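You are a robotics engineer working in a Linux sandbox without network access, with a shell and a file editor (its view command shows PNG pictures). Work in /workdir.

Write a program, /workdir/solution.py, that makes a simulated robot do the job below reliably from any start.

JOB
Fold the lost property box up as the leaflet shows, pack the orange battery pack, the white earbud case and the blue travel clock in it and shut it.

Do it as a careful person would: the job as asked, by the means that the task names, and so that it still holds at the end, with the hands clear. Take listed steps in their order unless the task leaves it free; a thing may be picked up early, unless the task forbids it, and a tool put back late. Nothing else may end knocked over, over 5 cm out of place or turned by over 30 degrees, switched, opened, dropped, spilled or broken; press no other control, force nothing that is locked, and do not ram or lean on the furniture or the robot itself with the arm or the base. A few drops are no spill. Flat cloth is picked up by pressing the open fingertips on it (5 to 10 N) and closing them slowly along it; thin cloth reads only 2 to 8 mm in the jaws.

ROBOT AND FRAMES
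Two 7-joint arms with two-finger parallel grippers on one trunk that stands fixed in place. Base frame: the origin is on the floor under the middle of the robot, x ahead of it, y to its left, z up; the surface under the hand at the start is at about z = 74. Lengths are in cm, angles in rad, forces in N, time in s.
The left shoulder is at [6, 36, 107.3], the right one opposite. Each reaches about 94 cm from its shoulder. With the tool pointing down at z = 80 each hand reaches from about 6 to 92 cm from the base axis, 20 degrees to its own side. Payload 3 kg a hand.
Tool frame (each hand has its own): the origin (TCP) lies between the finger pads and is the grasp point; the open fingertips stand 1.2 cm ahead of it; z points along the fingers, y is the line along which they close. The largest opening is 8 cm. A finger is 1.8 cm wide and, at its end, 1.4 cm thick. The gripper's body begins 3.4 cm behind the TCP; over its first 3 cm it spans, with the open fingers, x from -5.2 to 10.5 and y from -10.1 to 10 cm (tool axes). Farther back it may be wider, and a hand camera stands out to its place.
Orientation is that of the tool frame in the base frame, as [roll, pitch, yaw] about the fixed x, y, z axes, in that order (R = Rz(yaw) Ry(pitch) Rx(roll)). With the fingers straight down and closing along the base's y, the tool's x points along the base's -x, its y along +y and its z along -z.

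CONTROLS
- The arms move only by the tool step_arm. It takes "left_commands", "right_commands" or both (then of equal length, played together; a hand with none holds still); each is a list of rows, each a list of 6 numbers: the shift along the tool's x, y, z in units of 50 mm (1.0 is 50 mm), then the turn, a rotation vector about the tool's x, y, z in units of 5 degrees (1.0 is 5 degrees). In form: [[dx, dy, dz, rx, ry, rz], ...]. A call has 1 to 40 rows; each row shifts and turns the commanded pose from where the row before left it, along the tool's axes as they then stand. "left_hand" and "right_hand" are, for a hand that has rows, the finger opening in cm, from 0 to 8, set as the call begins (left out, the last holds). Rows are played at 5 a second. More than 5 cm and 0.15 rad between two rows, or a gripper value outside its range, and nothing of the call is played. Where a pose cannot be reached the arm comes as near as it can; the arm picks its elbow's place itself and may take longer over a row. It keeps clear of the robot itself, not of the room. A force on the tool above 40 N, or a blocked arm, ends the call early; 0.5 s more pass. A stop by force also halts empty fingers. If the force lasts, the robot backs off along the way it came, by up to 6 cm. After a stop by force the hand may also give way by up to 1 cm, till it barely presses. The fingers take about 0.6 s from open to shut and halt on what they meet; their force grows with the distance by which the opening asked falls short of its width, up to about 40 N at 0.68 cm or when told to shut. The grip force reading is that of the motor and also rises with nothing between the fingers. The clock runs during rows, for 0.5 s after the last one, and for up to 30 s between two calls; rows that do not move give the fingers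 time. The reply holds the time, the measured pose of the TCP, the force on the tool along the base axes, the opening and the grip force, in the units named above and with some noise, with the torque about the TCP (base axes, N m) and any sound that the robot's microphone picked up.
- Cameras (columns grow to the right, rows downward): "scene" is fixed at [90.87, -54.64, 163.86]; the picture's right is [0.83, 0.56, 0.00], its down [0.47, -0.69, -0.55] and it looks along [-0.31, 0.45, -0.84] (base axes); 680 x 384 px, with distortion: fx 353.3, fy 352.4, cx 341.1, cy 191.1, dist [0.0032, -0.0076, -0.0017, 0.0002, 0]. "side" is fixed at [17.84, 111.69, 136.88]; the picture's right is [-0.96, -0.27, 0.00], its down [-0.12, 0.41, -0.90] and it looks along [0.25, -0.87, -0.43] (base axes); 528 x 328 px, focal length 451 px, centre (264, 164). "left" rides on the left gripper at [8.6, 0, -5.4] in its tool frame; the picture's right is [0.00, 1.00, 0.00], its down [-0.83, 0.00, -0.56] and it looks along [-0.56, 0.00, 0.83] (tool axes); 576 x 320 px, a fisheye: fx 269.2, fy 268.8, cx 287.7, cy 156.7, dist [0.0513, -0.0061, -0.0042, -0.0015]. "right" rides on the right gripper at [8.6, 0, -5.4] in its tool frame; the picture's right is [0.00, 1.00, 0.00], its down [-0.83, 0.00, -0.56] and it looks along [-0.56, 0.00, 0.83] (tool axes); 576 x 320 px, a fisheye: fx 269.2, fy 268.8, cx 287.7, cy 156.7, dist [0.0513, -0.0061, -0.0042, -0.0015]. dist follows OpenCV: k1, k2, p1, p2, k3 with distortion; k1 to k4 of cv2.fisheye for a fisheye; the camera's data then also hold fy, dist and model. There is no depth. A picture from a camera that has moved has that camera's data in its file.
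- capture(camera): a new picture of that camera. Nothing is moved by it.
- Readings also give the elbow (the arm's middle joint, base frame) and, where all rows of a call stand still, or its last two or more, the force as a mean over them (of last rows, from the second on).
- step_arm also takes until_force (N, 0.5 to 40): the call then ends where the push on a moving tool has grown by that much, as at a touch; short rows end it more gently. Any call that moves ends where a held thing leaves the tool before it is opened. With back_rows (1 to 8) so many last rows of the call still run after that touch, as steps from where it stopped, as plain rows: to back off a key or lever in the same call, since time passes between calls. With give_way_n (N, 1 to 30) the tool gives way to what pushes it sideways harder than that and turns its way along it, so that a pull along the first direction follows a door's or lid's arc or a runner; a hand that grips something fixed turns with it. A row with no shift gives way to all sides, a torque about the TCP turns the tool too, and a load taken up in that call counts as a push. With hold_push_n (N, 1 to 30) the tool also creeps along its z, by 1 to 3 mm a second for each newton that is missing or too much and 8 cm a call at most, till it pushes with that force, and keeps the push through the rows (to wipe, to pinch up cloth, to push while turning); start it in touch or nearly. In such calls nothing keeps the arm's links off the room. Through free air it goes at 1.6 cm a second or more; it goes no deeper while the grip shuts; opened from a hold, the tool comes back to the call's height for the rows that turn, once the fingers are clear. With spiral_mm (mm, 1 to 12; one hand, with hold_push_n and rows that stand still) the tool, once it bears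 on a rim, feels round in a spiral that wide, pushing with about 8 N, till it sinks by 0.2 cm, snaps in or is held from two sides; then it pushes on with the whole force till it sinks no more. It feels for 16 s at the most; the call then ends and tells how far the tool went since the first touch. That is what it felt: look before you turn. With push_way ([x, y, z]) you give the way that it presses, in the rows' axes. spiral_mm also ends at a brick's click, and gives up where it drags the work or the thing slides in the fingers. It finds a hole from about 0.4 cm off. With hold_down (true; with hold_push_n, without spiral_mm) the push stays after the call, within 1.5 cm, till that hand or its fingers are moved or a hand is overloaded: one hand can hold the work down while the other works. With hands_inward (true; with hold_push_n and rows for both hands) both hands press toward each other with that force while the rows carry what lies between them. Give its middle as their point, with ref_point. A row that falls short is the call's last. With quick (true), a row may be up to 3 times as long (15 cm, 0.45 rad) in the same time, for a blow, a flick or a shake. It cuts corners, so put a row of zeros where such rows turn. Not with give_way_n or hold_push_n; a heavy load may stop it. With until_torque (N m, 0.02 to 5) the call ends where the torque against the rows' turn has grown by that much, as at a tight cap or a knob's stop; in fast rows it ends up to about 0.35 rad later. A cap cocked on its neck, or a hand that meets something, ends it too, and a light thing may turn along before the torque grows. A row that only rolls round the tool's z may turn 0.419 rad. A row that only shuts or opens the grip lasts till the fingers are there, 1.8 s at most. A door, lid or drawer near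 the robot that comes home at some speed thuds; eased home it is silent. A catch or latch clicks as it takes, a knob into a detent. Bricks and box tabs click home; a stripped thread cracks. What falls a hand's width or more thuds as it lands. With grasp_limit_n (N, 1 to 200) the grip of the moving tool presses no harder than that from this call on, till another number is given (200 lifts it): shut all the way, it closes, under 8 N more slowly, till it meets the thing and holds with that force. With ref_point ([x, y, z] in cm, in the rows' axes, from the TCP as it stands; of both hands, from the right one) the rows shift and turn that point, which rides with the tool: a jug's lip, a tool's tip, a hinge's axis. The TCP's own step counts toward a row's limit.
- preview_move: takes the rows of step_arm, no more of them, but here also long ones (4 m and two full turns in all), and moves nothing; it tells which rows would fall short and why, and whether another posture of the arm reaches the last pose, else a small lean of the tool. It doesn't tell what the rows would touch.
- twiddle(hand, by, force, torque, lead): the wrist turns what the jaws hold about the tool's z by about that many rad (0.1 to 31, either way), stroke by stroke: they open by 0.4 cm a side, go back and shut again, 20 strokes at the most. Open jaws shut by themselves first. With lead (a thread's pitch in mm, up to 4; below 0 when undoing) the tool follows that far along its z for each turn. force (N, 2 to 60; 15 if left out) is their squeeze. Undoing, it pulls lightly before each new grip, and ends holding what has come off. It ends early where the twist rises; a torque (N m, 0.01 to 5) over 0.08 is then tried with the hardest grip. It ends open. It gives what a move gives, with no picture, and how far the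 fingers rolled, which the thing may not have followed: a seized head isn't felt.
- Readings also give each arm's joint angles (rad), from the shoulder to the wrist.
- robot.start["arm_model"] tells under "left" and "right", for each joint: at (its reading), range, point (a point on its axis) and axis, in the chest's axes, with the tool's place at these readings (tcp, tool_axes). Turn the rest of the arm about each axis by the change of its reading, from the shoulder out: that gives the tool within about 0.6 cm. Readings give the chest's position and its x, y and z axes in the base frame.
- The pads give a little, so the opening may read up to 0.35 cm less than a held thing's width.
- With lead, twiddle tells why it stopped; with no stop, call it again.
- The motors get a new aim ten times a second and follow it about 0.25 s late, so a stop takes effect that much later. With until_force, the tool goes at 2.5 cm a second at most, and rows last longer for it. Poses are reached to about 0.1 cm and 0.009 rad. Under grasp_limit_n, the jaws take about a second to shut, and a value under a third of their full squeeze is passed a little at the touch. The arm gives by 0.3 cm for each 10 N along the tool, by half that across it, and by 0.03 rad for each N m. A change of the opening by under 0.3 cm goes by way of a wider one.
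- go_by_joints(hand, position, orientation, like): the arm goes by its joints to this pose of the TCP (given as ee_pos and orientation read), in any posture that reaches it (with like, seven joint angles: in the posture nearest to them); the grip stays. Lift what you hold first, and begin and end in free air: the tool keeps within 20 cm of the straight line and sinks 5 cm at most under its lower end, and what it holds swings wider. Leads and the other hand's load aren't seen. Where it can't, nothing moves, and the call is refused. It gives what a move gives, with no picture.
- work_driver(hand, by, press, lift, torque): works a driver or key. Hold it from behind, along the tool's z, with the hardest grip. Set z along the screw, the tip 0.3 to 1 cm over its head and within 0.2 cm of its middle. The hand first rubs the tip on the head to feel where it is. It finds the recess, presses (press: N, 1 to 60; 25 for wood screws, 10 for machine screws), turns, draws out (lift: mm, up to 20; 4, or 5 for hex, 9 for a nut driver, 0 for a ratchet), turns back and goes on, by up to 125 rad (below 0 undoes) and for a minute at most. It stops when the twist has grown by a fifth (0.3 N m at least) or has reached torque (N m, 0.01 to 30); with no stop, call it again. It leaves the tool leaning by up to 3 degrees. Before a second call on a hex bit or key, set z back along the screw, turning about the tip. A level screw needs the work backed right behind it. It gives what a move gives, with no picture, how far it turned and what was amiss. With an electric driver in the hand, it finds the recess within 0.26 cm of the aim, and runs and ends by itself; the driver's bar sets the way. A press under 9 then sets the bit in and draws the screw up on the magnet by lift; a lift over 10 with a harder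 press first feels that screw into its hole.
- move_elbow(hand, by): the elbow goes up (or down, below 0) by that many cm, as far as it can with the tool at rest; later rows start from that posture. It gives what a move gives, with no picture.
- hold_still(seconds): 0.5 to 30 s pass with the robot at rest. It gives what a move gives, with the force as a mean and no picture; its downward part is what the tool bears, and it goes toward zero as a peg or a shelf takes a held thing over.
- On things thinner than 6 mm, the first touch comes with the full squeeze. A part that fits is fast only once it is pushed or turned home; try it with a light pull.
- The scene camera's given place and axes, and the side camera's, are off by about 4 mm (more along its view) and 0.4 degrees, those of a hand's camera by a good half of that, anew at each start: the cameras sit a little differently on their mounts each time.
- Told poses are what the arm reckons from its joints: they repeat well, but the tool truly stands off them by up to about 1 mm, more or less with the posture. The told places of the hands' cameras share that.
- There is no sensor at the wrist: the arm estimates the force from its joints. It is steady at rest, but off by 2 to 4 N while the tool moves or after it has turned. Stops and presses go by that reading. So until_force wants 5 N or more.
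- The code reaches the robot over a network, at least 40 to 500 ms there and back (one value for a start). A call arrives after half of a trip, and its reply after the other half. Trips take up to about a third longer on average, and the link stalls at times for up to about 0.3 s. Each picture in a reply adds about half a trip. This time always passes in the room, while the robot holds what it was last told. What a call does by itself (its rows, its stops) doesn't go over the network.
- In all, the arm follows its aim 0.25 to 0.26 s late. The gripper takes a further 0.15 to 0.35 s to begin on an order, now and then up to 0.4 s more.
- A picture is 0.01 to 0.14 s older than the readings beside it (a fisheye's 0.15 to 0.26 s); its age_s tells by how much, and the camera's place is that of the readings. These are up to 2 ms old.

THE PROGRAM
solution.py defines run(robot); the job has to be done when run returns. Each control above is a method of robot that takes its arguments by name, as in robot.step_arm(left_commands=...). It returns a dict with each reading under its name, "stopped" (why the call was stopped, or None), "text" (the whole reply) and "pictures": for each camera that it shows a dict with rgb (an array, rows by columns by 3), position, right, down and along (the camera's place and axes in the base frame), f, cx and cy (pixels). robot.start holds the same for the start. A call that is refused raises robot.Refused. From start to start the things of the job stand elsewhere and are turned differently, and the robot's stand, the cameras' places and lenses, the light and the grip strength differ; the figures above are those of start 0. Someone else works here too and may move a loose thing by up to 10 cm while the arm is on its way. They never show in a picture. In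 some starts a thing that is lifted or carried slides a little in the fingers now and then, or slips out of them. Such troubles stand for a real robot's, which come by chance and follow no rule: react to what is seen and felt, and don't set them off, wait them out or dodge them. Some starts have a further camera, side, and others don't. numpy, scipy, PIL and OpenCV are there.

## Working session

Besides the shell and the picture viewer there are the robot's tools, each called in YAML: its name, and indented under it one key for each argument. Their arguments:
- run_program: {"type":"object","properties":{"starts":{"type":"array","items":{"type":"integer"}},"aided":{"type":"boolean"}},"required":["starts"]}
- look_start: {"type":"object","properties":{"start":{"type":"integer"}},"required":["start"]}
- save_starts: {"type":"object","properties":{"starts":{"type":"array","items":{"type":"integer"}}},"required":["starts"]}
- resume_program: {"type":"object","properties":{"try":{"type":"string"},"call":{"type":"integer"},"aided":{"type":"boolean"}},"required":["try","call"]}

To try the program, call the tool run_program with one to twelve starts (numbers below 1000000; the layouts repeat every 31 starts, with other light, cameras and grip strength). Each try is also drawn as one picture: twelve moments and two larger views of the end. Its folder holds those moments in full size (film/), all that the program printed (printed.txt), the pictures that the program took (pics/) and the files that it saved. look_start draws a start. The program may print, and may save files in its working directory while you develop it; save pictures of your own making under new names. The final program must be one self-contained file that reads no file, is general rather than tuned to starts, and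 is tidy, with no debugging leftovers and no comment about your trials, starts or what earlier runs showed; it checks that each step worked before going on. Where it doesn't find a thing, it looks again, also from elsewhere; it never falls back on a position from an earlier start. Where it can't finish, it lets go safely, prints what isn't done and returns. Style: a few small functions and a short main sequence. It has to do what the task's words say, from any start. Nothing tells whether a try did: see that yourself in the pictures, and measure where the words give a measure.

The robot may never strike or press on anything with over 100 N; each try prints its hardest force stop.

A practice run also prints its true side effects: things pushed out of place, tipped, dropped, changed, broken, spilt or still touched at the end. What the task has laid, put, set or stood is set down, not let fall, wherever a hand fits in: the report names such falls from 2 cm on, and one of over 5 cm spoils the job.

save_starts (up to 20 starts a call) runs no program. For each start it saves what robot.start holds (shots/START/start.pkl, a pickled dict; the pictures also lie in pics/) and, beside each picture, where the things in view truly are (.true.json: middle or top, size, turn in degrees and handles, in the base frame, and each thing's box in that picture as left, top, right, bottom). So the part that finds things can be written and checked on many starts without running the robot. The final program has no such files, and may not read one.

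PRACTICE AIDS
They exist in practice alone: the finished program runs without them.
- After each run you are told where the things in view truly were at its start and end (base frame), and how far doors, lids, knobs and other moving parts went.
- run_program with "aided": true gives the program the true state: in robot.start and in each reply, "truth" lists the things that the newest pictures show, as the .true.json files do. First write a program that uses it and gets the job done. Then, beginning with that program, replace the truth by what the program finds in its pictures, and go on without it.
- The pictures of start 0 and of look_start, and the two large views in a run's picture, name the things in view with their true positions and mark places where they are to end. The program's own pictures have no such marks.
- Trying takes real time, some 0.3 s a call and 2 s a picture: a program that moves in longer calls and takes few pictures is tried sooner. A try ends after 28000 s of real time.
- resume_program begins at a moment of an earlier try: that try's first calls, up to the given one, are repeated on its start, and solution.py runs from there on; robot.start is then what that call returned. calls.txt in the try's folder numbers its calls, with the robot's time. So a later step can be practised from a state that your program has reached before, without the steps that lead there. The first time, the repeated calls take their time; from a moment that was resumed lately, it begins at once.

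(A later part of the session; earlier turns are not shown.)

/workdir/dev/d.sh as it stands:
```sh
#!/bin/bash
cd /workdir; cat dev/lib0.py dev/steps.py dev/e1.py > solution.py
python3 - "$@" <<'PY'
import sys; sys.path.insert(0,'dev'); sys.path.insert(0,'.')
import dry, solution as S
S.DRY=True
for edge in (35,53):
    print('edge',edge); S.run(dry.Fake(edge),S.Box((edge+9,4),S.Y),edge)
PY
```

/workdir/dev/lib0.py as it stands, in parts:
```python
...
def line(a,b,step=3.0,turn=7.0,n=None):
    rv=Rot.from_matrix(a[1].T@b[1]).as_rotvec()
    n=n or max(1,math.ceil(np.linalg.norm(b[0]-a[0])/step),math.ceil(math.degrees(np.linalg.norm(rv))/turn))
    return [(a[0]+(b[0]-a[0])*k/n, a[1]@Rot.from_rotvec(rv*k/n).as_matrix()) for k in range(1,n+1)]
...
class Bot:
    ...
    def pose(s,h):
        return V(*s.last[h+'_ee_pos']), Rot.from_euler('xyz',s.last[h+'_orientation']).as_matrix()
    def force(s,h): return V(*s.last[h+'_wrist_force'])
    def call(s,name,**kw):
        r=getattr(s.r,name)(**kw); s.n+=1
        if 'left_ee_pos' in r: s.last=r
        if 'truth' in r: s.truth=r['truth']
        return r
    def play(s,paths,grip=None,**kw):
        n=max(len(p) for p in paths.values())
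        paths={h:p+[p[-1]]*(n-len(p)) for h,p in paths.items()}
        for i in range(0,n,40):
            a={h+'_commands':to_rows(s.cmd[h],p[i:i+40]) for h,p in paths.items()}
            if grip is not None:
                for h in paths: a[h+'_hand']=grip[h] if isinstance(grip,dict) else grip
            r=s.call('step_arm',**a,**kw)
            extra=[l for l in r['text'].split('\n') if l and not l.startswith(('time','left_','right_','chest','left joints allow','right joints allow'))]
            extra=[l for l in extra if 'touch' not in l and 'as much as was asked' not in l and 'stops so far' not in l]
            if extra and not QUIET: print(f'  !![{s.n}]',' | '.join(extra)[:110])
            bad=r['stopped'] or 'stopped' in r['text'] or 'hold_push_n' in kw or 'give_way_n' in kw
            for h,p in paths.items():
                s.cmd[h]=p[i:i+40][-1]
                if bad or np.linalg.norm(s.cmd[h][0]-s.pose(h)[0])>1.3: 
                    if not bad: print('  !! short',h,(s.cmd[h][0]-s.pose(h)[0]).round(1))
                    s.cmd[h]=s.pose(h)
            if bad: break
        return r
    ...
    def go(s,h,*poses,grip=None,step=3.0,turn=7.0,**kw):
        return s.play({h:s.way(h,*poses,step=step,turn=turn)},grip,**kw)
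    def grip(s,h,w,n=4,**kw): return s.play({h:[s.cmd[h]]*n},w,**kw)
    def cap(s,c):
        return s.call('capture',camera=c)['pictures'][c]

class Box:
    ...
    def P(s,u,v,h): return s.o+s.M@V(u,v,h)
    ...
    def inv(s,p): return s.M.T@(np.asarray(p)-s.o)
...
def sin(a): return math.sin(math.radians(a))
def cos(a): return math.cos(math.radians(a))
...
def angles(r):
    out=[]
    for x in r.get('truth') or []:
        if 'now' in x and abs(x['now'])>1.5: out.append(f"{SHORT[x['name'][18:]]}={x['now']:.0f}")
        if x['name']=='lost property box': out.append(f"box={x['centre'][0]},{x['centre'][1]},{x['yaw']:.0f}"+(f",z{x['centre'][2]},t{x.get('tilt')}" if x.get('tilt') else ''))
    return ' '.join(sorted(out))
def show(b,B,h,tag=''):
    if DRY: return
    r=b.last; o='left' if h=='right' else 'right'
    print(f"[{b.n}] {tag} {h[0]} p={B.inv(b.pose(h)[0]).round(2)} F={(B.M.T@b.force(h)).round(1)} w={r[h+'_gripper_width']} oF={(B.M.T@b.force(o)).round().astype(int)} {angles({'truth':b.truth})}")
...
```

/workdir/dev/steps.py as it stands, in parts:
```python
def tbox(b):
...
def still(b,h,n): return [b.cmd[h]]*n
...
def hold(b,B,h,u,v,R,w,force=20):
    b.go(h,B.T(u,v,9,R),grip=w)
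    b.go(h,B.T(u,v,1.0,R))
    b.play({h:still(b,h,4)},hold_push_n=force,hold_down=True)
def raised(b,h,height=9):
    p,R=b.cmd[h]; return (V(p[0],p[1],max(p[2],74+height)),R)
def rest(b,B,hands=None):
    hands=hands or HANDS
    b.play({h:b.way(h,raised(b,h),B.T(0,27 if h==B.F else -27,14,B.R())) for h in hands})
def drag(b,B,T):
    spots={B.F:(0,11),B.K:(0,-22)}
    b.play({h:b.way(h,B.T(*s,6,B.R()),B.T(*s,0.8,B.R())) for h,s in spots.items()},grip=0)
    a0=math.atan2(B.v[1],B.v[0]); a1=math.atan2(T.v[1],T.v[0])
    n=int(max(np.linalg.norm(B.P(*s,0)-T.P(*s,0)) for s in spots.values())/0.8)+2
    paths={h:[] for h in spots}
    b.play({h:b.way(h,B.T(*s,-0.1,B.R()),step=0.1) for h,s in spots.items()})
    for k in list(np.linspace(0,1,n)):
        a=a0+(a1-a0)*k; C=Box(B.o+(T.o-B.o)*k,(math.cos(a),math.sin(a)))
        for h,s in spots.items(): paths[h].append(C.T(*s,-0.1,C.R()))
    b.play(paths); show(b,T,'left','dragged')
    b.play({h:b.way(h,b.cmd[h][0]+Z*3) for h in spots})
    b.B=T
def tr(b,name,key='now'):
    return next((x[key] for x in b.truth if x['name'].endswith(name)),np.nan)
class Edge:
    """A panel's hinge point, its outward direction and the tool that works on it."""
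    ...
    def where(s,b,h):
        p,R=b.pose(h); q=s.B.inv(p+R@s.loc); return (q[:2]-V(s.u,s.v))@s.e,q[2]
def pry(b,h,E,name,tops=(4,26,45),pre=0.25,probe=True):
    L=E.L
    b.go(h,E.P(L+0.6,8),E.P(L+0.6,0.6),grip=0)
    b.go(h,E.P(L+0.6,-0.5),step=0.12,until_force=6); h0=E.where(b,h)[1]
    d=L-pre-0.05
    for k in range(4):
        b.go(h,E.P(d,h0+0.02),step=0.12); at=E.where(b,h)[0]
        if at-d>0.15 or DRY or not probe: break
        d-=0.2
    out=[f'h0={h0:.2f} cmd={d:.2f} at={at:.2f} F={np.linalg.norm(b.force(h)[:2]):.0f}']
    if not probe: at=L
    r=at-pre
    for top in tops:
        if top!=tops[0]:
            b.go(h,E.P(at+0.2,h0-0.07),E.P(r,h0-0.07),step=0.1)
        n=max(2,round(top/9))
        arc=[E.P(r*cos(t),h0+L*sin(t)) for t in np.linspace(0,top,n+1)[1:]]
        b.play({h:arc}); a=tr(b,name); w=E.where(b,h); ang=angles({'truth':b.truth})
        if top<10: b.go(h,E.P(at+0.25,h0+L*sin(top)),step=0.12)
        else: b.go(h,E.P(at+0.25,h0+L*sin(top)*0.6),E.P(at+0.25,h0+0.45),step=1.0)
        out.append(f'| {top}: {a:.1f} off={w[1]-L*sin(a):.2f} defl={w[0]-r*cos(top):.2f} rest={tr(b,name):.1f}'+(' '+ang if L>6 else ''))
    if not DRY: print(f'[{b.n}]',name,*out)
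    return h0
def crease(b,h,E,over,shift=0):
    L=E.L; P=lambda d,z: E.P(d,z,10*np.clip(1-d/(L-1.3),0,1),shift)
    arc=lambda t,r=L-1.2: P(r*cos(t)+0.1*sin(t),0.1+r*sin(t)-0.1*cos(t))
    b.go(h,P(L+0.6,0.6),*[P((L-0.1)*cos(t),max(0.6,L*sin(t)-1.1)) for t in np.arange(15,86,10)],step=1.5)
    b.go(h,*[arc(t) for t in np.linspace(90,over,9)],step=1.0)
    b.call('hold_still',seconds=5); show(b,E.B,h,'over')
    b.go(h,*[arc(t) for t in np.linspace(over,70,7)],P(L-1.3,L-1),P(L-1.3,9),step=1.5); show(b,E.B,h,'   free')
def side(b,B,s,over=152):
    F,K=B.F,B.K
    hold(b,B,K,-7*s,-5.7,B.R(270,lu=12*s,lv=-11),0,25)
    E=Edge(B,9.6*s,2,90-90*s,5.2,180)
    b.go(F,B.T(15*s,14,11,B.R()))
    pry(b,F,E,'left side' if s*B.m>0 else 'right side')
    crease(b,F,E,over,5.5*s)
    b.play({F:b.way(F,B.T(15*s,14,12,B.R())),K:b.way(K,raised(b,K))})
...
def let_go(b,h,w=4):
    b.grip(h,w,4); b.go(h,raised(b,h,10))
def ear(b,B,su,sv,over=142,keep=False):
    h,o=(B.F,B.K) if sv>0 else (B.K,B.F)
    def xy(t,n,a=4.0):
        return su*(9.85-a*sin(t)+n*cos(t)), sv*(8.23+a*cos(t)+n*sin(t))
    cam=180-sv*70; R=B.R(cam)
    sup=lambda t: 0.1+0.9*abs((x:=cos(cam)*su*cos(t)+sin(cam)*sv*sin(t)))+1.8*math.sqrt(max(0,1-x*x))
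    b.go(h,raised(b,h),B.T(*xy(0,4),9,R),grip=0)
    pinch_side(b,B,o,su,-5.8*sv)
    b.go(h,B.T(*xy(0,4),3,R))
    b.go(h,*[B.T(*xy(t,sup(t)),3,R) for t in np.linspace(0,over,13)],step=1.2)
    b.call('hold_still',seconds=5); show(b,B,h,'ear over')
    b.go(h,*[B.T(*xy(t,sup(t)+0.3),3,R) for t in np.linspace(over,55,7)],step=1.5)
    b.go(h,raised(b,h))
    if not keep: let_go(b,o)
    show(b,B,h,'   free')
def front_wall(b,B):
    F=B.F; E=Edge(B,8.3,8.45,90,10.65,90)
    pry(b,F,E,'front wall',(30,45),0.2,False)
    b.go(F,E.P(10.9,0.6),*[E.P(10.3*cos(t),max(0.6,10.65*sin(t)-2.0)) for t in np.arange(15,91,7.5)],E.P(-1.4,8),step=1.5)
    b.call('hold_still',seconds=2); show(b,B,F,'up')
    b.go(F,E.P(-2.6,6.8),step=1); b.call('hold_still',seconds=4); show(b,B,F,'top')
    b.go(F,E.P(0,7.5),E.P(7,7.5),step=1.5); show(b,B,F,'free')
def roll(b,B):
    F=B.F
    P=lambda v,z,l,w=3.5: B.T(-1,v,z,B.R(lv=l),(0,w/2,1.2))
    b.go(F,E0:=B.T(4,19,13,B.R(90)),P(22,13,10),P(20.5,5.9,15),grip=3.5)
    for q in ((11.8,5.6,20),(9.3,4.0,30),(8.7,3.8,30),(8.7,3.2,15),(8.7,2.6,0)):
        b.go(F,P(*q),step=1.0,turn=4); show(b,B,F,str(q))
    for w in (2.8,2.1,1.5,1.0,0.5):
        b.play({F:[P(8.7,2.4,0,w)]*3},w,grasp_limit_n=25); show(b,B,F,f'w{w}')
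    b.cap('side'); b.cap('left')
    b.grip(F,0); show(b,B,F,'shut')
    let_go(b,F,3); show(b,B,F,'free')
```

resume_program:
  try: "runs/017_start0"
  call: 9
  aided: true

```text
start 0: the program ran to its end; ended at 161 s after 88 calls; force stops 2, the hardest at 40 N; side effects: none; picture: runs/019_start0/film.png
truly, at the start (base frame, cm): lost property box middle [49.7, 7.9, 74.1], turned -168.0 degrees; orange battery pack middle [46.3, -35.9, 75.0], turned 118.0 degrees; lost property box inside top [49.7, 7.7, 74.2], turned -168.0 degrees; white earbud case middle [62.0, -49.9, 75.1], turned -145.0 degrees; blue travel clock middle [64.1, 34.8, 74.9], turned 67.0 degrees; lost property box front wall middle [47.4, 18.7, 74.1], turned to -0.0 degrees (shut 90.0, open 0.0); lost property box wall top middle [46.8, 21.5, 74.1], turned to -0.0 degrees (shut 90.0, open 0.0); lost property box inner wall middle [46.2, 24.2, 74.1], turned to -0.0 degrees (shut 90.0, open 0.0); lost property box left front ear middle [59.3, 21.3, 74.1], turned to -0.0 degrees (shut 90.0, open 0.0); lost property box right front ear middle [35.5, 16.2, 74.1], turned to -0.0 degrees (shut 90.0, open 0.0); lost property box left side middle [61.6, 10.4, 74.1], turned to 0.0 degrees (shut 90.0, open 0.0); lost property box right side middle [37.8, 5.3, 74.1], turned to 0.0 degrees (shut 90.0, open 0.0); lost property box lid flap middle [56.4, -23.5, 74.1], turned to 0.0 degrees (shut 90.0, open 0.0); lost property box back wall middle [52.0, -3.0, 74.1], turned to -0.0 degrees (shut 90.0, open 0.0); lost property box left back ear middle [63.9, -0.3, 74.1], turned to 0.0 degrees (shut 90.0, open 0.0); lost property box right back ear middle [40.1, -5.5, 74.1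], turned to 0.0 degrees (shut 90.0, open 0.0)
truly, at the end (base frame, cm): lost property box middle [53.1, 6.0, 74.1], turned -179.0 degrees; orange battery pack middle [46.3, -35.9, 75.0], turned 118.0 degrees; lost property box inside top [53.1, 5.9, 74.2], turned -179.0 degrees; white earbud case middle [62.0, -49.9, 75.1], turned -145.0 degrees; blue travel clock middle [64.1, 34.8, 74.9], turned 67.0 degrees; lost property box left front ear middle [65.1, 17.3, 74.1], turned to 0.1 degrees (shut 90.0, open 0.0); lost property box inner wall middle [52.8, 22.7, 74.1], turned to -0.0 degrees (shut 90.0, open 0.0); lost property box wall top middle [52.9, 19.9, 74.1], turned to 0.5 degrees (shut 90.0, open 0.0); lost property box front wall middle [52.9, 17.1, 74.1], turned to -0.0 degrees (shut 90.0, open 0.0); lost property box lid flap middle [53.6, -26.1, 74.1], turned to 0.1 degrees (shut 90.0, open 0.0); lost property box lid middle [53.4, -15.8, 74.1], turned to 0.0 degrees (shut 90.0, open 0.0); lost property box left side middle [65.3, 6.2, 74.1], turned to 0.0 degrees (shut 90.0, open 0.0); lost property box left lid wing middle [64.7, -16.0, 74.1], turned to 0.1 degrees (shut 90.0, open 0.0); lost property box right lid wing middle [42.1, -16.3, 74.1], turned to 0.2 degrees (shut 90.0, open 0.0); lost property box back wall middle [53.3, -5.1, 74.1], turned to -0.0 degrees (shut 90.0, open 0.0); lost property box left back ear middle [65.4, -4.8, 74.1], turned to 0.0 degrees (shut 90.0, open 0.0)
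truly, parts that move: lost property box front wall turns from 90 (shut) to 0 (open) degrees: -0 at the start, -0 to -0 on the way, -0 at the end; lost property box wall top turns from 90 (shut) to 0 (open) degrees: -0 at the start, -0 to 0.5 on the way, 0.5 at the end; lost property box inner wall turns from 90 (shut) to 0 (open) degrees: -0 at the start, -0 to -0 on the way, -0 at the end; lost property box left front ear turns from 90 (shut) to 0 (open) degrees: -0 at the start, -0 to 0.1 on the way, 0.1 at the end; lost property box right front ear turns from 90 (shut) to 0 (open) degrees: -0 at the start, -0 to 0.1 on the way, 0.1 at the end; lost property box left side turns from 90 (shut) to 0 (open) degrees: 0 at the start, 0 to 0 on the way, 0 at the end; lost property box right side turns from 90 (shut) to 0 (open) degrees: 0 at the start, 0 to 0 on the way, 0 at the end; lost property box lid flap turns from 90 (shut) to 0 (open) degrees: 0 at the start, 0 to 0.1 on the way, 0.1 at the end
-1 h0=0.03 0.04 0.1 0.04->0.05 d=0.04 Fz=0 0.11!->0.01 d=0.08 Fz=3
-1 h0=0.03 0.0 0.1 0.02->0.05! d=0.28 Fz=1 0.04->0.01 d=0.05 Fz=1
-1 h0=0.03 -0.03 0.1 0.02->0.02 d=0.01 Fz=1 0.03->0.05 d=0.07 Fz=1
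-1 h0=0.03 -0.07 0.1 0.05->0.04 d=0.07 Fz=1 0.05->0.08 d=0.11 Fz=1
-1 h0=0.03 -0.07 0.04 0.08->0.06 d=0.03 Fz=1 0.06->0.08 d=0.05 Fz=1
-1 h0=0.03 -0.03 0.2 0.15->0.06 d=0.07 Fz=0 0.12->0.14 d=0.03 Fz=1
-1 h0=0.03 -0.15 0.1 0.05->0.08 d=0.08 Fz=1 0.06->0.08 d=0.06 Fz=0
1 h0=0.04 0.04 0.1 0.07->0.05 d=-0.01 Fz=0 0.06->0.03 d=0.02 Fz=2
1 h0=0.04 0.0 0.1 0.04->0.03 d=0.00 Fz=1 0.03->0.04 d=-0.02 Fz=1
1 h0=0.04 -0.03 0.1 0.05->0.04 d=-0.05 Fz=1 0.06->0.04 d=0.05 Fz=1
1 h0=0.04 -0.07 0.1 0.03->0.02 d=-0.02 Fz=1 0.03->0.03 d=0.01 Fz=0
1 h0=0.04 -0.07 0.04 0.09->0.08 d=0.04 Fz=0 0.09->0.05 d=0.01 Fz=-0
1 h0=0.04 -0.03 0.2 0.19->0.14 d=0.04 Fz=1 0.18->0.20 d=-0.01 Fz=1
1 h0=0.04 -0.15 0.1 0.09->0.06 d=-0.01 Fz=-0 0.05->0.04 d=0.02 Fz=0
```

```bash
cd /workdir; cat > dev/e1.py <<'EOF'
def run(robot,B=None,edge=36):
    b=Bot(robot); b.B=B; B=tbox(b); h='left'
    E=Edge(B,9.6,22,0,3.0,180); L=E.L
    def w(t): 
        a=E.where(b,h); c=B.inv(b.cmd[h][0]+b.cmd[h][1]@E.loc)
        return f"{t}:{a[1]:.2f}(cmd {c[2]:.2f},du {a[0]+9.6-c[0]:.2f},F{b.force(h)[2]:.0f}{'!'*bool(b.last['stopped'])})"
    b.go(h,raised(b,h),E.P(L,8),E.P(L,1),grip=0); print(w('up'))
    o=[]
    for k in range(4):
        b.go(h,E.P(L,0.6),step=0.1); o.append(w('dn')); b.go(h,E.P(L,1),step=0.3); o.append(w('up'))
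    print('free',*o)
    for k in range(3):
        o=[]
        b.go(h,E.P(L,0.3),step=0.2); b.go(h,E.P(L,-0.3),step=0.05); o.append(w('press'))
        if k==1: b.call('hold_still',seconds=2); o.append(w('wait'))
        if k==2: b.play({h:still(b,h,5)}); o.append(w('rows'))
        b.go(h,E.P(L,1),step=0.3); o.append(w('up')); print(*o)
    print(b.last['text'])
    b.go(h,E.P(L,0.3),step=0.2); b.play({h:still(b,h,4)},hold_push_n=3); print(w('hp'))
    for k in range(3):
        p,R=b.cmd[h]; b.play({h:line((p,R),(p+X*0.8,R),0.1)},hold_push_n=3); print(w('hp slide'))
    print(b.last['text'][-400:])
EOF
(cat dev/lib0.py dev/steps.py dev/e1.py; echo QUIET=True) > solution.py
```

```text
(no output)
```

resume_program:
  try: "runs/017_start0"
  call: 9
  aided: true

```text
start 0: the program ran to its end; ended at 67 s after 25 calls; force stops 0; side effects: none; picture: runs/020_start0/film.png
truly, at the start (base frame, cm): lost property box middle [49.7, 7.9, 74.1], turned -168.0 degrees; orange battery pack middle [46.3, -35.9, 75.0], turned 118.0 degrees; lost property box inside top [49.7, 7.7, 74.2], turned -168.0 degrees; white earbud case middle [62.0, -49.9, 75.1], turned -145.0 degrees; blue travel clock middle [64.1, 34.8, 74.9], turned 67.0 degrees; lost property box front wall middle [47.4, 18.7, 74.1], turned to -0.0 degrees (shut 90.0, open 0.0); lost property box wall top middle [46.8, 21.5, 74.1], turned to -0.0 degrees (shut 90.0, open 0.0); lost property box inner wall middle [46.2, 24.2, 74.1], turned to -0.0 degrees (shut 90.0, open 0.0); lost property box left front ear middle [59.3, 21.3, 74.1], turned to -0.0 degrees (shut 90.0, open 0.0); lost property box right front ear middle [35.5, 16.2, 74.1], turned to -0.0 degrees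 (shut 90.0, open 0.0); lost property box left side middle [61.6, 10.4, 74.1], turned to 0.0 degrees (shut 90.0, open 0.0); lost property box right side middle [37.8, 5.3, 74.1], turned to 0.0 degrees (shut 90.0, open 0.0); lost property box lid flap middle [56.4, -23.5, 74.1], turned to 0.0 degrees (shut 90.0, open 0.0); lost property box back wall middle [52.0, -3.0, 74.1], turned to -0.0 degrees (shut 90.0, open 0.0); lost property box left back ear middle [63.9, -0.3, 74.1], turned to 0.0 degrees (shut 90.0, open 0.0); lost property box right back ear middle [40.1, -5.5, 74.1], turned to 0.0 degrees (shut 90.0, open 0.0)
truly, at the end (base frame, cm): lost property box middle [53.1, 6.0, 74.1], turned -179.0 degrees; orange battery pack middle [46.3, -35.9, 75.0], turned 118.0 degrees; lost property box inside top [53.1, 5.9, 74.2], turned -179.0 degrees; white earbud case middle [62.0, -49.9, 75.1], turned -145.0 degrees; blue travel clock middle [64.1, 34.8, 74.9], turned 67.0 degrees; lost property box left front ear middle [65.1, 17.3, 74.1], turned to 0.1 degrees (shut 90.0, open 0.0); lost property box lid flap middle [53.6, -26.1, 74.1], turned to 0.1 degrees (shut 90.0, open 0.0); lost property box lid middle [53.4, -15.8, 74.1], turned to 0.0 degrees (shut 90.0, open 0.0); lost property box inner wall middle [52.8, 22.7, 74.1], turned to -0.0 degrees (shut 90.0, open 0.0); lost property box wall top middle [52.9, 19.9, 74.1], turned to 0.5 degrees (shut 90.0, open 0.0); lost property box front wall middle [52.9, 17.1, 74.1], turned to -0.0 degrees (shut 90.0, open 0.0); lost property box left lid wing middle [64.7, -16.0, 74.1], turned to 0.1 degrees (shut 90.0, open 0.0); lost property box right lid wing middle [42.1, -16.3, 74.1], turned to 0.2 degrees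 (shut 90.0, open 0.0); lost property box back wall middle [53.3, -5.1, 74.1], turned to -0.0 degrees (shut 90.0, open 0.0); lost property box left side middle [65.3, 6.2, 74.1], turned to 0.0 degrees (shut 90.0, open 0.0); lost property box left back ear middle [65.4, -4.8, 74.1], turned to 0.0 degrees (shut 90.0, open 0.0)
truly, parts that move: lost property box front wall turns from 90 (shut) to 0 (open) degrees: -0 at the start, -0 to -0 on the way, -0 at the end; lost property box wall top turns from 90 (shut) to 0 (open) degrees: -0 at the start, -0 to 0.5 on the way, 0.5 at the end; lost property box inner wall turns from 90 (shut) to 0 (open) degrees: -0 at the start, -0 to -0 on the way, -0 at the end; lost property box left front ear turns from 90 (shut) to 0 (open) degrees: -0 at the start, -0 to 0.1 on the way, 0.1 at the end; lost property box right front ear turns from 90 (shut) to 0 (open) degrees: -0 at the start, -0 to 0.1 on the way, 0.1 at the end; lost property box left side turns from 90 (shut) to 0 (open) degrees: 0 at the start, 0 to 0 on the way, 0 at the end; lost property box right side turns from 90 (shut) to 0 (open) degrees: 0 at the start, 0 to 0 on the way, 0 at the end; lost property box lid flap turns from 90 (shut) to 0 (open) degrees: 0 at the start, 0 to 0.1 on the way, 0.1 at the end
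up:0.92(cmd 1.00,du -0.04,F-2)
free dn:0.59(cmd 0.60,du -0.05,F-2) up:1.02(cmd 1.00,du -0.05,F-2) dn:0.58(cmd 0.60,du -0.06,F-2) up:1.02(cmd 1.00,du -0.02,F-2) dn:0.58(cmd 0.60,du -0.02,F-2) up:0.94(cmd 1.00,du -0.03,F-2) dn:0.54(cmd 0.60,du -0.02,F-1) up:0.93(cmd 1.00,du -0.04,F-0)
press:0.02(cmd -0.30,du -0.02,F6) up:1.02(cmd 1.00,du -0.04,F-1)
press:0.02(cmd -0.30,du 0.00,F6) wait:0.02(cmd -0.30,du 0.00,F6) up:0.97(cmd 1.00,du -0.00,F-1)
press:0.03(cmd -0.30,du 0.00,F6) rows:0.03(cmd -0.30,du 0.00,F6) up:0.99(cmd 1.00,du -0.01,F-1)
time: 57.5
left_ee_pos: [66.22, 28.19, 76.19]
left_orientation: [-3.138, -0.002, -3.127]
left_wrist_force: [-0.8, 0.4, -1.3]
left_wrist_torque: [-0.11, -0.13, -0.28]
left_gripper_width: 0.0
left_grasp_force: 20.6
left_joint angles: [0.066, 0.682, 0.059, 1.96, -0.072, 0.501, 0.188]
left_elbow: [32.19, 33.81, 126.61]
right_ee_pos: [53.57, -21.03, 89.19]
right_orientation: [-3.141, 0.005, -3.124]
right_wrist_force: [0.2, 0.1, 0.8]
right_wrist_torque: [0.01, 0.07, 0.04]
right_gripper_width: 0.0
right_grasp_force: 20.7
right_joint angles: [0.202, 0.152, 0.099, 2.407, -0.031, 0.581, 0.311]
right_elbow: [18.41, -32.6, 137.3]
left joints allow a turn about the tool's z of: [4.363, -2.443]
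chest position: [0.0, -0.0, 107.29]
chest axes: [[1.0, 0.0, 0.0], [0.0, 1.0, 0.0], [0.0, 0.0, 1.0]]
hp:0.03(cmd 0.03,du 0.00,F3)
hp slide:0.03(cmd 0.03,du 0.00,F3)
hp slide:0.02(cmd 0.02,du 0.00,F5)
hp slide:0.02(cmd 0.02,du 0.00,F2)
ight_wrist_force: [1.3, -0.7, 1.1]
right_wrist_torque: [0.04, 0.19, 0.01]
right_gripper_width: 0.0
right_grasp_force: 20.7
right_joint angles: [0.202, 0.15, 0.099, 2.407, -0.031, 0.581, 0.311]
right_elbow: [18.41, -32.6, 137.3]
left joints allow a turn about the tool's z of: [4.363, -2.443]
chest position: [-0.01, -0.0, 107.29]
chest axes: [[1.0, 0.0, 0.0001], [0.0, 1.0, 0.0], [-0.0001, 0.0, 1.0]]
```

```bash
cd /workdir
python3 - <<'EOF'
s=open('dev/lib0.py').read()
s=s.replace("def play(s,paths,grip=None,**kw):","def play(s,paths,grip=None,keep=False,**kw):")
i=s.index("            bad=r['stopped'] or"); j=s.index("        return r\n    def way")
s=s[:i]+'''            bad=bool(r['stopped'])
            for h,p in paths.items():
                s.cmd[h]=p[i:i+40][-1]
                if not bad and 'hold_push_n' not in kw and np.linalg.norm(s.cmd[h][0]-s.pose(h)[0])>1.3: print('  !! short',h,(s.cmd[h][0]-s.pose(h)[0]).round(1))
                if bad or not (keep or i+40<n): s.cmd[h]=s.pose(h)
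            if bad: break
'''+s[j:]
open('dev/lib0.py','w').write(s)
s=open('dev/steps.py').read()
s=s.replace("b.play({h:still(b,h,4)},hold_push_n=force,hold_down=True)","b.play({h:still(b,h,4)},hold_push_n=force,hold_down=True,push_way=list(R.T@-Z))")
s=s.replace("for h,s in spots.items()})\n    for k in","for h,s in spots.items()},keep=True)\n    for k in").replace("b.play(paths); show","b.play(paths,keep=True); show")
i=s.index('def pry('); j=s.index('def crease(')
s=s[:i]+'''def slide(b,h,E,d):
    z=b.cmd[h][0][2]; p,R=E.P(d,0); p[2]=z
    r=b.play({h:still(b,h,2)+line(b.cmd[h],(p,R),0.1)},hold_push_n=5,keep=True)
    b.cmd[h][0][2]=b.pose(h)[0][2]-0.12
    return E.where(b,h)
def pry(b,h,E,name,tops=(4,26,45),pre=0.27,probe=True):
    L=E.L
    b.go(h,E.P(L+0.6,8),E.P(L+0.6,0.7),grip=0); b.go(h,E.P(L+0.5,0.3),step=0.15)
    d=L-pre
    for k in range(5):
        at,h0=slide(b,h,E,d)
        if at-d>0.22 or DRY or not probe: break
        d-=0.2
    out=[f'h0={h0:.2f} cmd={d:.2f} at={at:.2f} F={np.linalg.norm(b.force(h)[:2]):.0f}']
    if not probe: at=L
    r=at-pre
    for top in tops:
        if top!=tops[0]:
            a,h0=slide(b,h,E,r); out.append(f'[{a-r:.2f},{h0:.2f}]')
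        n=max(2,round(top/9))
        arc=[E.P(r*cos(t),h0+L*sin(t)) for t in np.linspace(0,top,n+1)[1:]]
        b.play({h:arc},keep=True); a=tr(b,name); w=E.where(b,h); ang=angles({'truth':b.truth})
        if top<10: b.go(h,E.P(at+0.3,h0+L*sin(top)),step=0.12)
        else: b.go(h,E.P(at+0.3,h0+L*sin(top)*0.6),E.P(at+0.3,h0+0.8),E.P(at+0.3,h0+0.5),E.P(at+0.3,h0+0.35),step=1.0)
        out.append(f'{top}: {a:.1f} off={w[1]-L*sin(a):.2f} defl={w[0]-r*cos(top):.2f} rest={tr(b,name):.1f} |')
    if not DRY: print(f'[{b.n}]',name,*out)
    return h0
'''+s[j:]
i=s.index('def front_wall(')
s=s[:i]+'''def front_wall(b,B):
    F=B.F; E=Edge(B,8.3,8.45,90,10.65,90)
    pry(b,F,E,'front wall',(2.5,30,45),0.2,False)
    b.go(F,E.P(10.9,0.6),*[E.P(10.4*cos(t),max(0.6,10.65*sin(t)-1.6)) for t in np.arange(15,91,7.5)],E.P(-0.9,9.1),step=1.5)
    b.call('hold_still',seconds=4); show(b,B,F,'up')
    b.go(F,E.P(8,9),step=1.5); show(b,B,F,'free')
def roll(b,B):
    F=B.F
    P=lambda v,z,l,w=4: B.T(-1,v,z,B.R(lv=l),(0,w/2,1.2))
    b.go(F,B.T(4,19,13,B.R(90)),P(24,13,10),P(23.5,4.5,15),grip=4)
    for q in ((14,7.3,15),(10.8,6.9,15),(9.4,5.3,15),(9.0,4.2,15),(8.7,3.8,15),(8.7,3.4,8),(8.7,3.0,0)):
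        b.go(F,P(*q),step=1.0,turn=4); show(b,B,F,str(q))
    for w in (3.2,2.4,1.7,1.1,0.6):
        b.play({F:[P(8.7,2.8,0,w)]*3},w,grasp_limit_n=25); show(b,B,F,f'w{w}')
    b.cap('left')
    b.grip(F,0); show(b,B,F,'shut')
    let_go(b,F,3); show(b,B,F,'free')
'''
s=s.replace("show(b,B,h,'ear over')","pass").replace("show(b,E.B,h,'over')","pass")
open('dev/steps.py','w').write(s)
EOF
cat > dev/e1.py <<'EOF'
def run(robot,B=None,edge=36):
    b=Bot(robot); b.B=B; B=tbox(b)
    T=Box((min(edge+17,61.5),6*B.m),Y*B.m)
    if DRY: drag(b,B,T); B=T; rest(b,B)
    for s in (-1,1):
        for k in range(3):
            side(b,B,s); B=tbox(b)
            if DRY or not tr(b,'left side' if s>0 else 'right side')<70: break
    for su,sv in ((1,-1),(-1,-1),(-1,1),(1,1)):
        ear(b,B,su,sv,keep=su+sv==2); B=tbox(b)
    front_wall(b,B); B=tbox(b)
    roll(b,B)
    let_go(b,B.K); show(b,B,B.K,'all free')
    b.cap('side'); b.cap('scene')
EOF
dev/d.sh | head
```

```text
edge 35
DRY[109] run:242 roll:225 clear=1.27(1,)/2
edge 53
DRY[109] run:242 roll:225 clear=1.27(1,)/2
```

resume_program:
  try: "runs/017_start0"
  call: 9
  aided: true

```text
start 0: the program ran to its end; ended at 461 s after 197 calls; force stops 15, the hardest at 60 N; side effects: parcel inner is still touched; picture: runs/021_start0/film.png
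truly, at the start (base frame, cm): lost property box middle [49.7, 7.9, 74.1], turned -168.0 degrees; orange battery pack middle [46.3, -35.9, 75.0], turned 118.0 degrees; lost property box inside top [49.7, 7.7, 74.2], turned -168.0 degrees; white earbud case middle [62.0, -49.9, 75.1], turned -145.0 degrees; blue travel clock middle [64.1, 34.8, 74.9], turned 67.0 degrees; lost property box front wall middle [47.4, 18.7, 74.1], turned to -0.0 degrees (shut 90.0, open 0.0); lost property box wall top middle [46.8, 21.5, 74.1], turned to -0.0 degrees (shut 90.0, open 0.0); lost property box inner wall middle [46.2, 24.2, 74.1], turned to -0.0 degrees (shut 90.0, open 0.0); lost property box left front ear middle [59.3, 21.3, 74.1], turned to -0.0 degrees (shut 90.0, open 0.0); lost property box right front ear middle [35.5, 16.2, 74.1], turned to -0.0 degrees (shut 90.0, open 0.0); lost property box left side middle [61.6, 10.4, 74.1], turned to 0.0 degrees (shut 90.0, open 0.0); lost property box right side middle [37.8, 5.3, 74.1], turned to 0.0 degrees (shut 90.0, open 0.0); lost property box lid flap middle [56.4, -23.5, 74.1], turned to 0.0 degrees (shut 90.0, open 0.0); lost property box back wall middle [52.0, -3.0, 74.1], turned to -0.0 degrees (shut 90.0, open 0.0); lost property box left back ear middle [63.9, -0.3, 74.1], turned to 0.0 degrees (shut 90.0, open 0.0); lost property box right back ear middle [40.1, -5.5, 74.1], turned to 0.0 degrees (shut 90.0, open 0.0)
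truly, at the end (base frame, cm): lost property box middle [53.7, 6.3, 74.1], turned -178.0 degrees; orange battery pack middle [46.3, -35.9, 75.0], turned 118.0 degrees; lost property box inside top [53.7, 6.2, 74.2], turned -178.0 degrees; white earbud case middle [62.0, -49.9, 75.1], turned -145.0 degrees; blue travel clock middle [64.1, 34.8, 74.9], turned 67.0 degrees; lost property box inner wall middle [53.4, 12.9, 81.1], turned to 8.3 degrees (shut 90.0, open 0.0); lost property box wall top middle [53.3, 15.2, 79.4], turned to 53.1 degrees (shut 90.0, open 0.0); lost property box front wall middle [53.3, 15.1, 76.7], turned to 83.5 degrees (shut 90.0, open 0.0); lost property box left back ear middle [61.0, -2.1, 76.9], turned to 80.9 degrees (shut 90.0, open 0.0); lost property box left side middle [63.5, 6.7, 76.7], turned to 85.0 degrees (shut 90.0, open 0.0); lost property box left front ear middle [60.3, 14.6, 76.9], turned to 94.0 degrees (shut 90.0, open 0.0); lost property box back wall middle [54.0, -4.7, 74.1], turned to 0.0 degrees (shut 90.0, open 0.0); lost property box right front ear middle [41.1, 17.0, 74.1], turned to 0.2 degrees (shut 90.0, open 0.0); lost property box right side middle [41.5, 5.9, 74.1], turned to 0.2 degrees (shut 90.0, open 0.0); lost property box left lid wing middle [65.7, -15.4, 74.1], turned to 0.5 degrees (shut 90.0, open 0.0); box leaflet middle [83.6, -1.4, 87.3], turned -96.0 degrees
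truly, parts that move: lost property box front wall turns from 90 (shut) to 0 (open) degrees: -0 at the start, -0 to 101.7 on the way, 83.5 at the end; lost property box wall top turns from 90 (shut) to 0 (open) degrees: -0 at the start, -0 to 76.5 on the way, 53.1 at the end; lost property box inner wall turns from 90 (shut) to 0 (open) degrees: -0 at the start, -0 to 16.2 on the way, 8.3 at the end; lost property box left front ear turns from 90 (shut) to 0 (open) degrees: -0 at the start, -14.3 to 163.2 on the way, 94 at the end; lost property box right front ear turns from 90 (shut) to 0 (open) degrees: -0 at the start, -0 to 0.2 on the way, 0.2 at the end; lost property box left side turns from 90 (shut) to 0 (open) degrees: 0 at the start, 0 to 145.7 on the way, 85 at the end; lost property box right side turns from 90 (shut) to 0 (open) degrees: 0 at the start, 0 to 12.5 on the way, 0.2 at the end; lost property box lid flap turns from 90 (shut) to 0 (open) degrees: 0 at the start, 0 to 0.1 on the way, 0.1 at the end
=81 Ef+=161 FW=101 IW=14 S+=84 WT=44 box=53.2,6.3,-178
[181] (9.0, 4.2, 15) l p=[-0.96  7.38  6.1 ] F=[-0.4  5.   1.7] w=3.99 oF=[3 1 3] Eb+=81 Ef+=163 FW=101 IW=10 S+=84 WT=67 box=53.2,6.3,-178
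[182] (8.7, 3.8, 15) l p=[-0.94  7.3   6.  ] F=[-4.8 12.8 19. ] w=3.96 oF=[ 4 -2  2] Eb+=81 Ef+=163 FW=102 IW=8 S+=84 WT=69 box=53.2,6.3,-178
  !![183] stopped in row 2 (left hand): the force on the tool passed its limit at 60 N (the readings are from after the 
[183] (8.7, 3.4, 8) l p=[-0.79  7.09  6.22] F=[-1.6  0.6  0.7] w=4.02 oF=[ 0 -2  4] Eb+=81 Ef+=158 FW=101 IW=8 S+=83 WT=68 box=53.3,6.1,-178
  !![184] stopped in row 4 (left hand): the force on the tool passed its limit at 55 N (the readings are from after the 
[184] (8.7, 3.0, 0) l p=[-0.66  6.96  6.49] F=[-1.8 -0.3  0. ] w=4.02 oF=[0 0 6] Eb+=81 Ef+=158 FW=100 IW=8 S+=83 WT=69 box=53.3,6.2,-178
  !![185] stopped in row 2 (left hand): the force on the tool passed its limit at 50 N (the readings are from after the 
[185] w3.2 l p=[-0.56  6.95  6.53] F=[-0.1  2.4  0.6] w=5.31 oF=[ 2 -1  5] Eb+=81 Ef+=158 FW=100 IW=8 S+=84 WT=70 box=53.4,6.0,-178
  !![186] stopped in row 2 (left hand): the force on the tool passed its limit at 54 N (the readings are from after the 
[186] w2.4 l p=[-0.49  6.93  6.55] F=[-6.5  5.9 31.1] w=4.53 oF=[-1 -1  5] Eb+=81 Ef+=152 FW=98 IW=9 S+=85 WT=72 box=53.5,6.2,-178
  !![187] stopped in row 3 (left hand): the force on the tool passed its limit at 53 N (the readings are from after the 
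[187] w1.7 l p=[-0.29  6.39  6.72] F=[-2.   4.9  3.2] w=3.57 oF=[1 2 7] Eb+=81 Ef+=143 FW=96 IW=10 S+=84 WT=72 box=53.6,6.4,-179
  !![188] stopped in row 2 (left hand): the force on the tool passed its limit at 42 N (the readings are from after the 
[188] w1.1 l p=[-0.22  6.62  6.72] F=[-2.9  8.7  3.3] w=4.2 oF=[ 2 -2  5] Eb+=81 Ef+=138 FW=95 IW=10 S+=85 WT=72 box=53.7,6.3,-178
  !![189] stopped in row 2 (left hand): the force on the tool passed its limit at 58 N (the readings are from after the 
[189] w0.6 l p=[-0.12  6.65  6.7 ] F=[2.5 0.2 4.1] w=4.65 oF=[-2 -2  7] Eb+=81 Ef+=128 FW=93 IW=16 S+=86 WT=70 box=53.7,6.4,-178
[191] shut l p=[-0.14  6.57  6.82] F=[-1.5 -0.9  8.4] w=0.0 oF=[1 1 7] Eb+=81 Ef+=115 FW=87 IW=14 S+=86 WT=76 box=53.7,6.4,-178
[193] free l p=[-0.21  6.72  9.74] F=[-0.8  2.1 -3.3] w=3.0 oF=[1 1 6] Eb+=81 Ef+=94 FW=85 IW=8 S+=85 WT=52 box=53.6,6.4,-178
[195] all free r p=[10.48 -6.25  9.99] F=[2.1 1.9 2.9] w=3.96 oF=[-1  2 -3] Eb+=81 Ef+=94 FW=84 IW=8 S+=85 WT=53 box=53.7,6.3,-178
```

```bash
cd /workdir; head -34 runs/021_start0/printed.txt | cut -c1-330
```

```text
  !![10] stopped in row 8 (left hand): the force on the tool passed its limit at 40 N (the readings are from after the 
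  !![13] stopped in row 8 (left hand): the force on the tool passed its limit at 40 N (the readings are from after the 
[15] right side h0=0.02 cmd=4.93 at=5.18 F=7 4: 1.6 off=0.16 defl=0.13 rest=1.2 | [0.11,0.02] 26: 12.5 off=1.17 defl=0.12 rest=0.2 | [0.33,0.04] 45: 0.2 off=3.79 defl=0.07 rest=0.2 |
[19]    free l p=[-14.43   7.52  10.23] F=[-1.  -0.2 -2.3] w=0.0 oF=[ 3 -1  5] box=53.4,6.1,179
  !![30] stopped in row 3 (left hand): the force on the tool passed its limit at 40 N (the readings are from after the 
[35] right side h0=0.02 cmd=4.93 at=5.21 F=8 4: 1.3 off=0.03 defl=0.23 rest=1.3 | [0.62,0.04] 26: 1.3 off=2.28 defl=-0.03 rest=1.3 | [0.22,0.02] 45: 0.0 off=3.63 defl=-0.03 rest=0.0 |
[39]    free l p=[-14.38   7.49  10.13] F=[-1.3  1.6 -1.9] w=0.0 oF=[2 1 8] box=53.6,6.3,178
  !![47] stopped in row 6 (left hand): the force on the tool passed its limit at 40 N (the readings are from after the 
  !![50] stopped in row 9 (left hand): the force on the tool passed its limit at 40 N (the readings are from after the 
  !![53] stopped in row 5 (left hand): the force on the tool passed its limit at 40 N (the readings are from after the 
[55] right side h0=0.02 cmd=4.93 at=5.48 F=1 4: 0.0 off=0.45 defl=0.03 rest=0.0 | [0.25,0.02] 26: 0.0 off=2.37 defl=0.11 rest=0.0 | [0.54,0.02] 45: 0.0 off=3.86 defl=0.03 rest=0.0 |
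[59]    free l p=[-14.48   7.51  10.19] F=[-0.4  1.  -2.7] w=0.0 oF=[0 0 4] box=53.7,6.3,178
  !![70] stopped in row 2 (left hand): the force on the tool passed its limit at 40 N (the readings are from after the 
[75] left side h0=0.01 cmd=4.93 at=5.34 F=5 4: 1.2 off=-0.07 defl=0.08 rest=1.3 | [0.76,0.01] 26: 1.3 off=2.28 defl=-0.10 rest=1.3 | [0.34,0.03] 45: 0.2 off=3.27 defl=-0.03 rest=0.2 |
[79]    free l p=[14.52  7.53 10.2 ] F=[-0.7  1.1 -2.7] w=0.0 oF=[-3 -1  8] box=53.6,6.4,179
[95] left side h0=0.02 cmd=4.93 at=5.28 F=5 4: 0.5 off=-0.01 defl=0.14 rest=0.5 | [0.37,0.02] 26: 0.5 off=2.01 defl=0.03 rest=0.5 | [0.46,0.03] 45: 1.2 off=3.16 defl=0.07 rest=1.2 |
[99]    free l p=[14.55  7.53 10.19] F=[ 0.3  0.9 -2.9] w=0.0 oF=[-7 -6 25] box=53.6,6.5,179
[115] left side h0=0.01 cmd=4.93 at=5.24 F=6 4: 1.5 off=-0.09 defl=0.17 rest=1.3 | [0.30,0.01] 26: 3.6 off=1.68 defl=0.01 rest=3.6 | [0.38,0.05] 45: 42.4 off=-0.11 defl=0.17 rest=17.1 |
[119]    free l p=[14.21  7.55  9.75] F=[-0.2  0.8 -2.3] w=0.0 oF=[-6 -4 24] Eb+=-5 Ef+=-2 S+=85 box=53.4,6.6,-179
[131]    free r p=[  7.86 -12.43   8.94] F=[ 0.6 -0.8  1.6] w=0.0 oF=[ 2  3 -2] Eb+=81 Ef+=-2 S+=85 box=53.4,6.5,-179
[142]    free r p=[ -7.58 -11.96   8.98] F=[-0.2 -0.5  3.3] w=0.0 oF=[ 2  1 -2] Eb+=81 Ef+=-2 box=53.4,6.5,-179
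[153]    free l p=[-7.6  11.99  9.  ] F=[ 1.7  0.7 -0.8] w=0.0 oF=[2 0 3] Eb+=81 Ef+=-2 box=53.4,6.5,-179
[162]    free l p=[ 8.   12.47  9.05] F=[ 1.8  0.9 -0.3] w=0.0 oF=[0 2 3] Eb+=81 Ef+=82 S+=85 box=53.3,6.5,-179
  !![168] stopped in row 3 (left hand): the force on the tool passed its limit at 40 N (the readings are from after the 
[173] front wall h0=0.02 cmd=10.45 at=10.62 F=7 2.5: 2.1 off=0.04 defl=0.09 rest=0.9 | [0.46,0.04] 30: 0.0 off=5.48 defl=-0.06 rest=0.0 | [0.25,0.03] 45: 34.9 off=1.40 defl=0.02 rest=10.6 |
[175] up l p=[ 8.3   8.57 10.32] F=[ 3.4  3.  -0.4] w=0.0 oF=[ 2 -2  3] Eb+=81 Ef+=90 FW=90 IW=6 S+=85 WT=6 box=53.3,6.4,-179
[176] free l p=[ 8.31 17.33 10.3 ] F=[ 3.6  0.8 -1.3] w=0.0 oF=[0 0 3] Eb+=81 Ef+=83 FW=48 S+=85 box=53.3,6.5,-179
[178] (14, 7.3, 15) l p=[-0.97 12.43  8.99] F=[ 0.1  3.1 -3.5] w=3.99 oF=[1 0 3] Eb+=81 Ef+=89 FW=85 IW=4 S+=85 WT=4 box=53.3,6.4,-179
[179] (10.8, 6.9, 15) l p=[-0.97  9.23  8.56] F=[-0.8  4.3 -3.1] w=3.96 oF=[ 3 -2  2] Eb+=81 Ef+=158 FW=99 IW=11 S+=84 WT=13 box=53.3,6.2,-178
[180] (9.4, 5.3, 15) l p=[-1.04  7.7   6.96] F=[-0.3  5.  -2.6] w=3.96 oF=[ 1 -2  2] Eb+=81 Ef+=161 FW=101 IW=14 S+=84 WT=44 box=53.2,6.3,-178
[181] (9.0, 4.2, 15) l p=[-0.96  7.38  6.1 ] F=[-0.4  5.   1.7] w=3.99 oF=[3 1 3] Eb+=81 Ef+=163 FW=101 IW=10 S+=84 WT=67 box=53.2,6.3,-178
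[182] (8.7, 3.8, 15) l p=[-0.94  7.3   6.  ] F=[-4.8 12.8 19. ] w=3.96 oF=[ 4 -2  2] Eb+=81 Ef+=163 FW=102 IW=8 S+=84 WT=69 box=53.2,6.3,-178
  !![183] stopped in row 2 (left hand): the force on the tool passed its limit at 60 N (the readings are from after the 
[183] (8.7, 3.4, 8) l p=[-0.79  7.09  6.22] F=[-1.6  0.6  0.7] w=4.02 oF=[ 0 -2  4] Eb+=81 Ef+=158 FW=101 IW=8 S+=83 WT=68 box=53.3,6.1,-178
```

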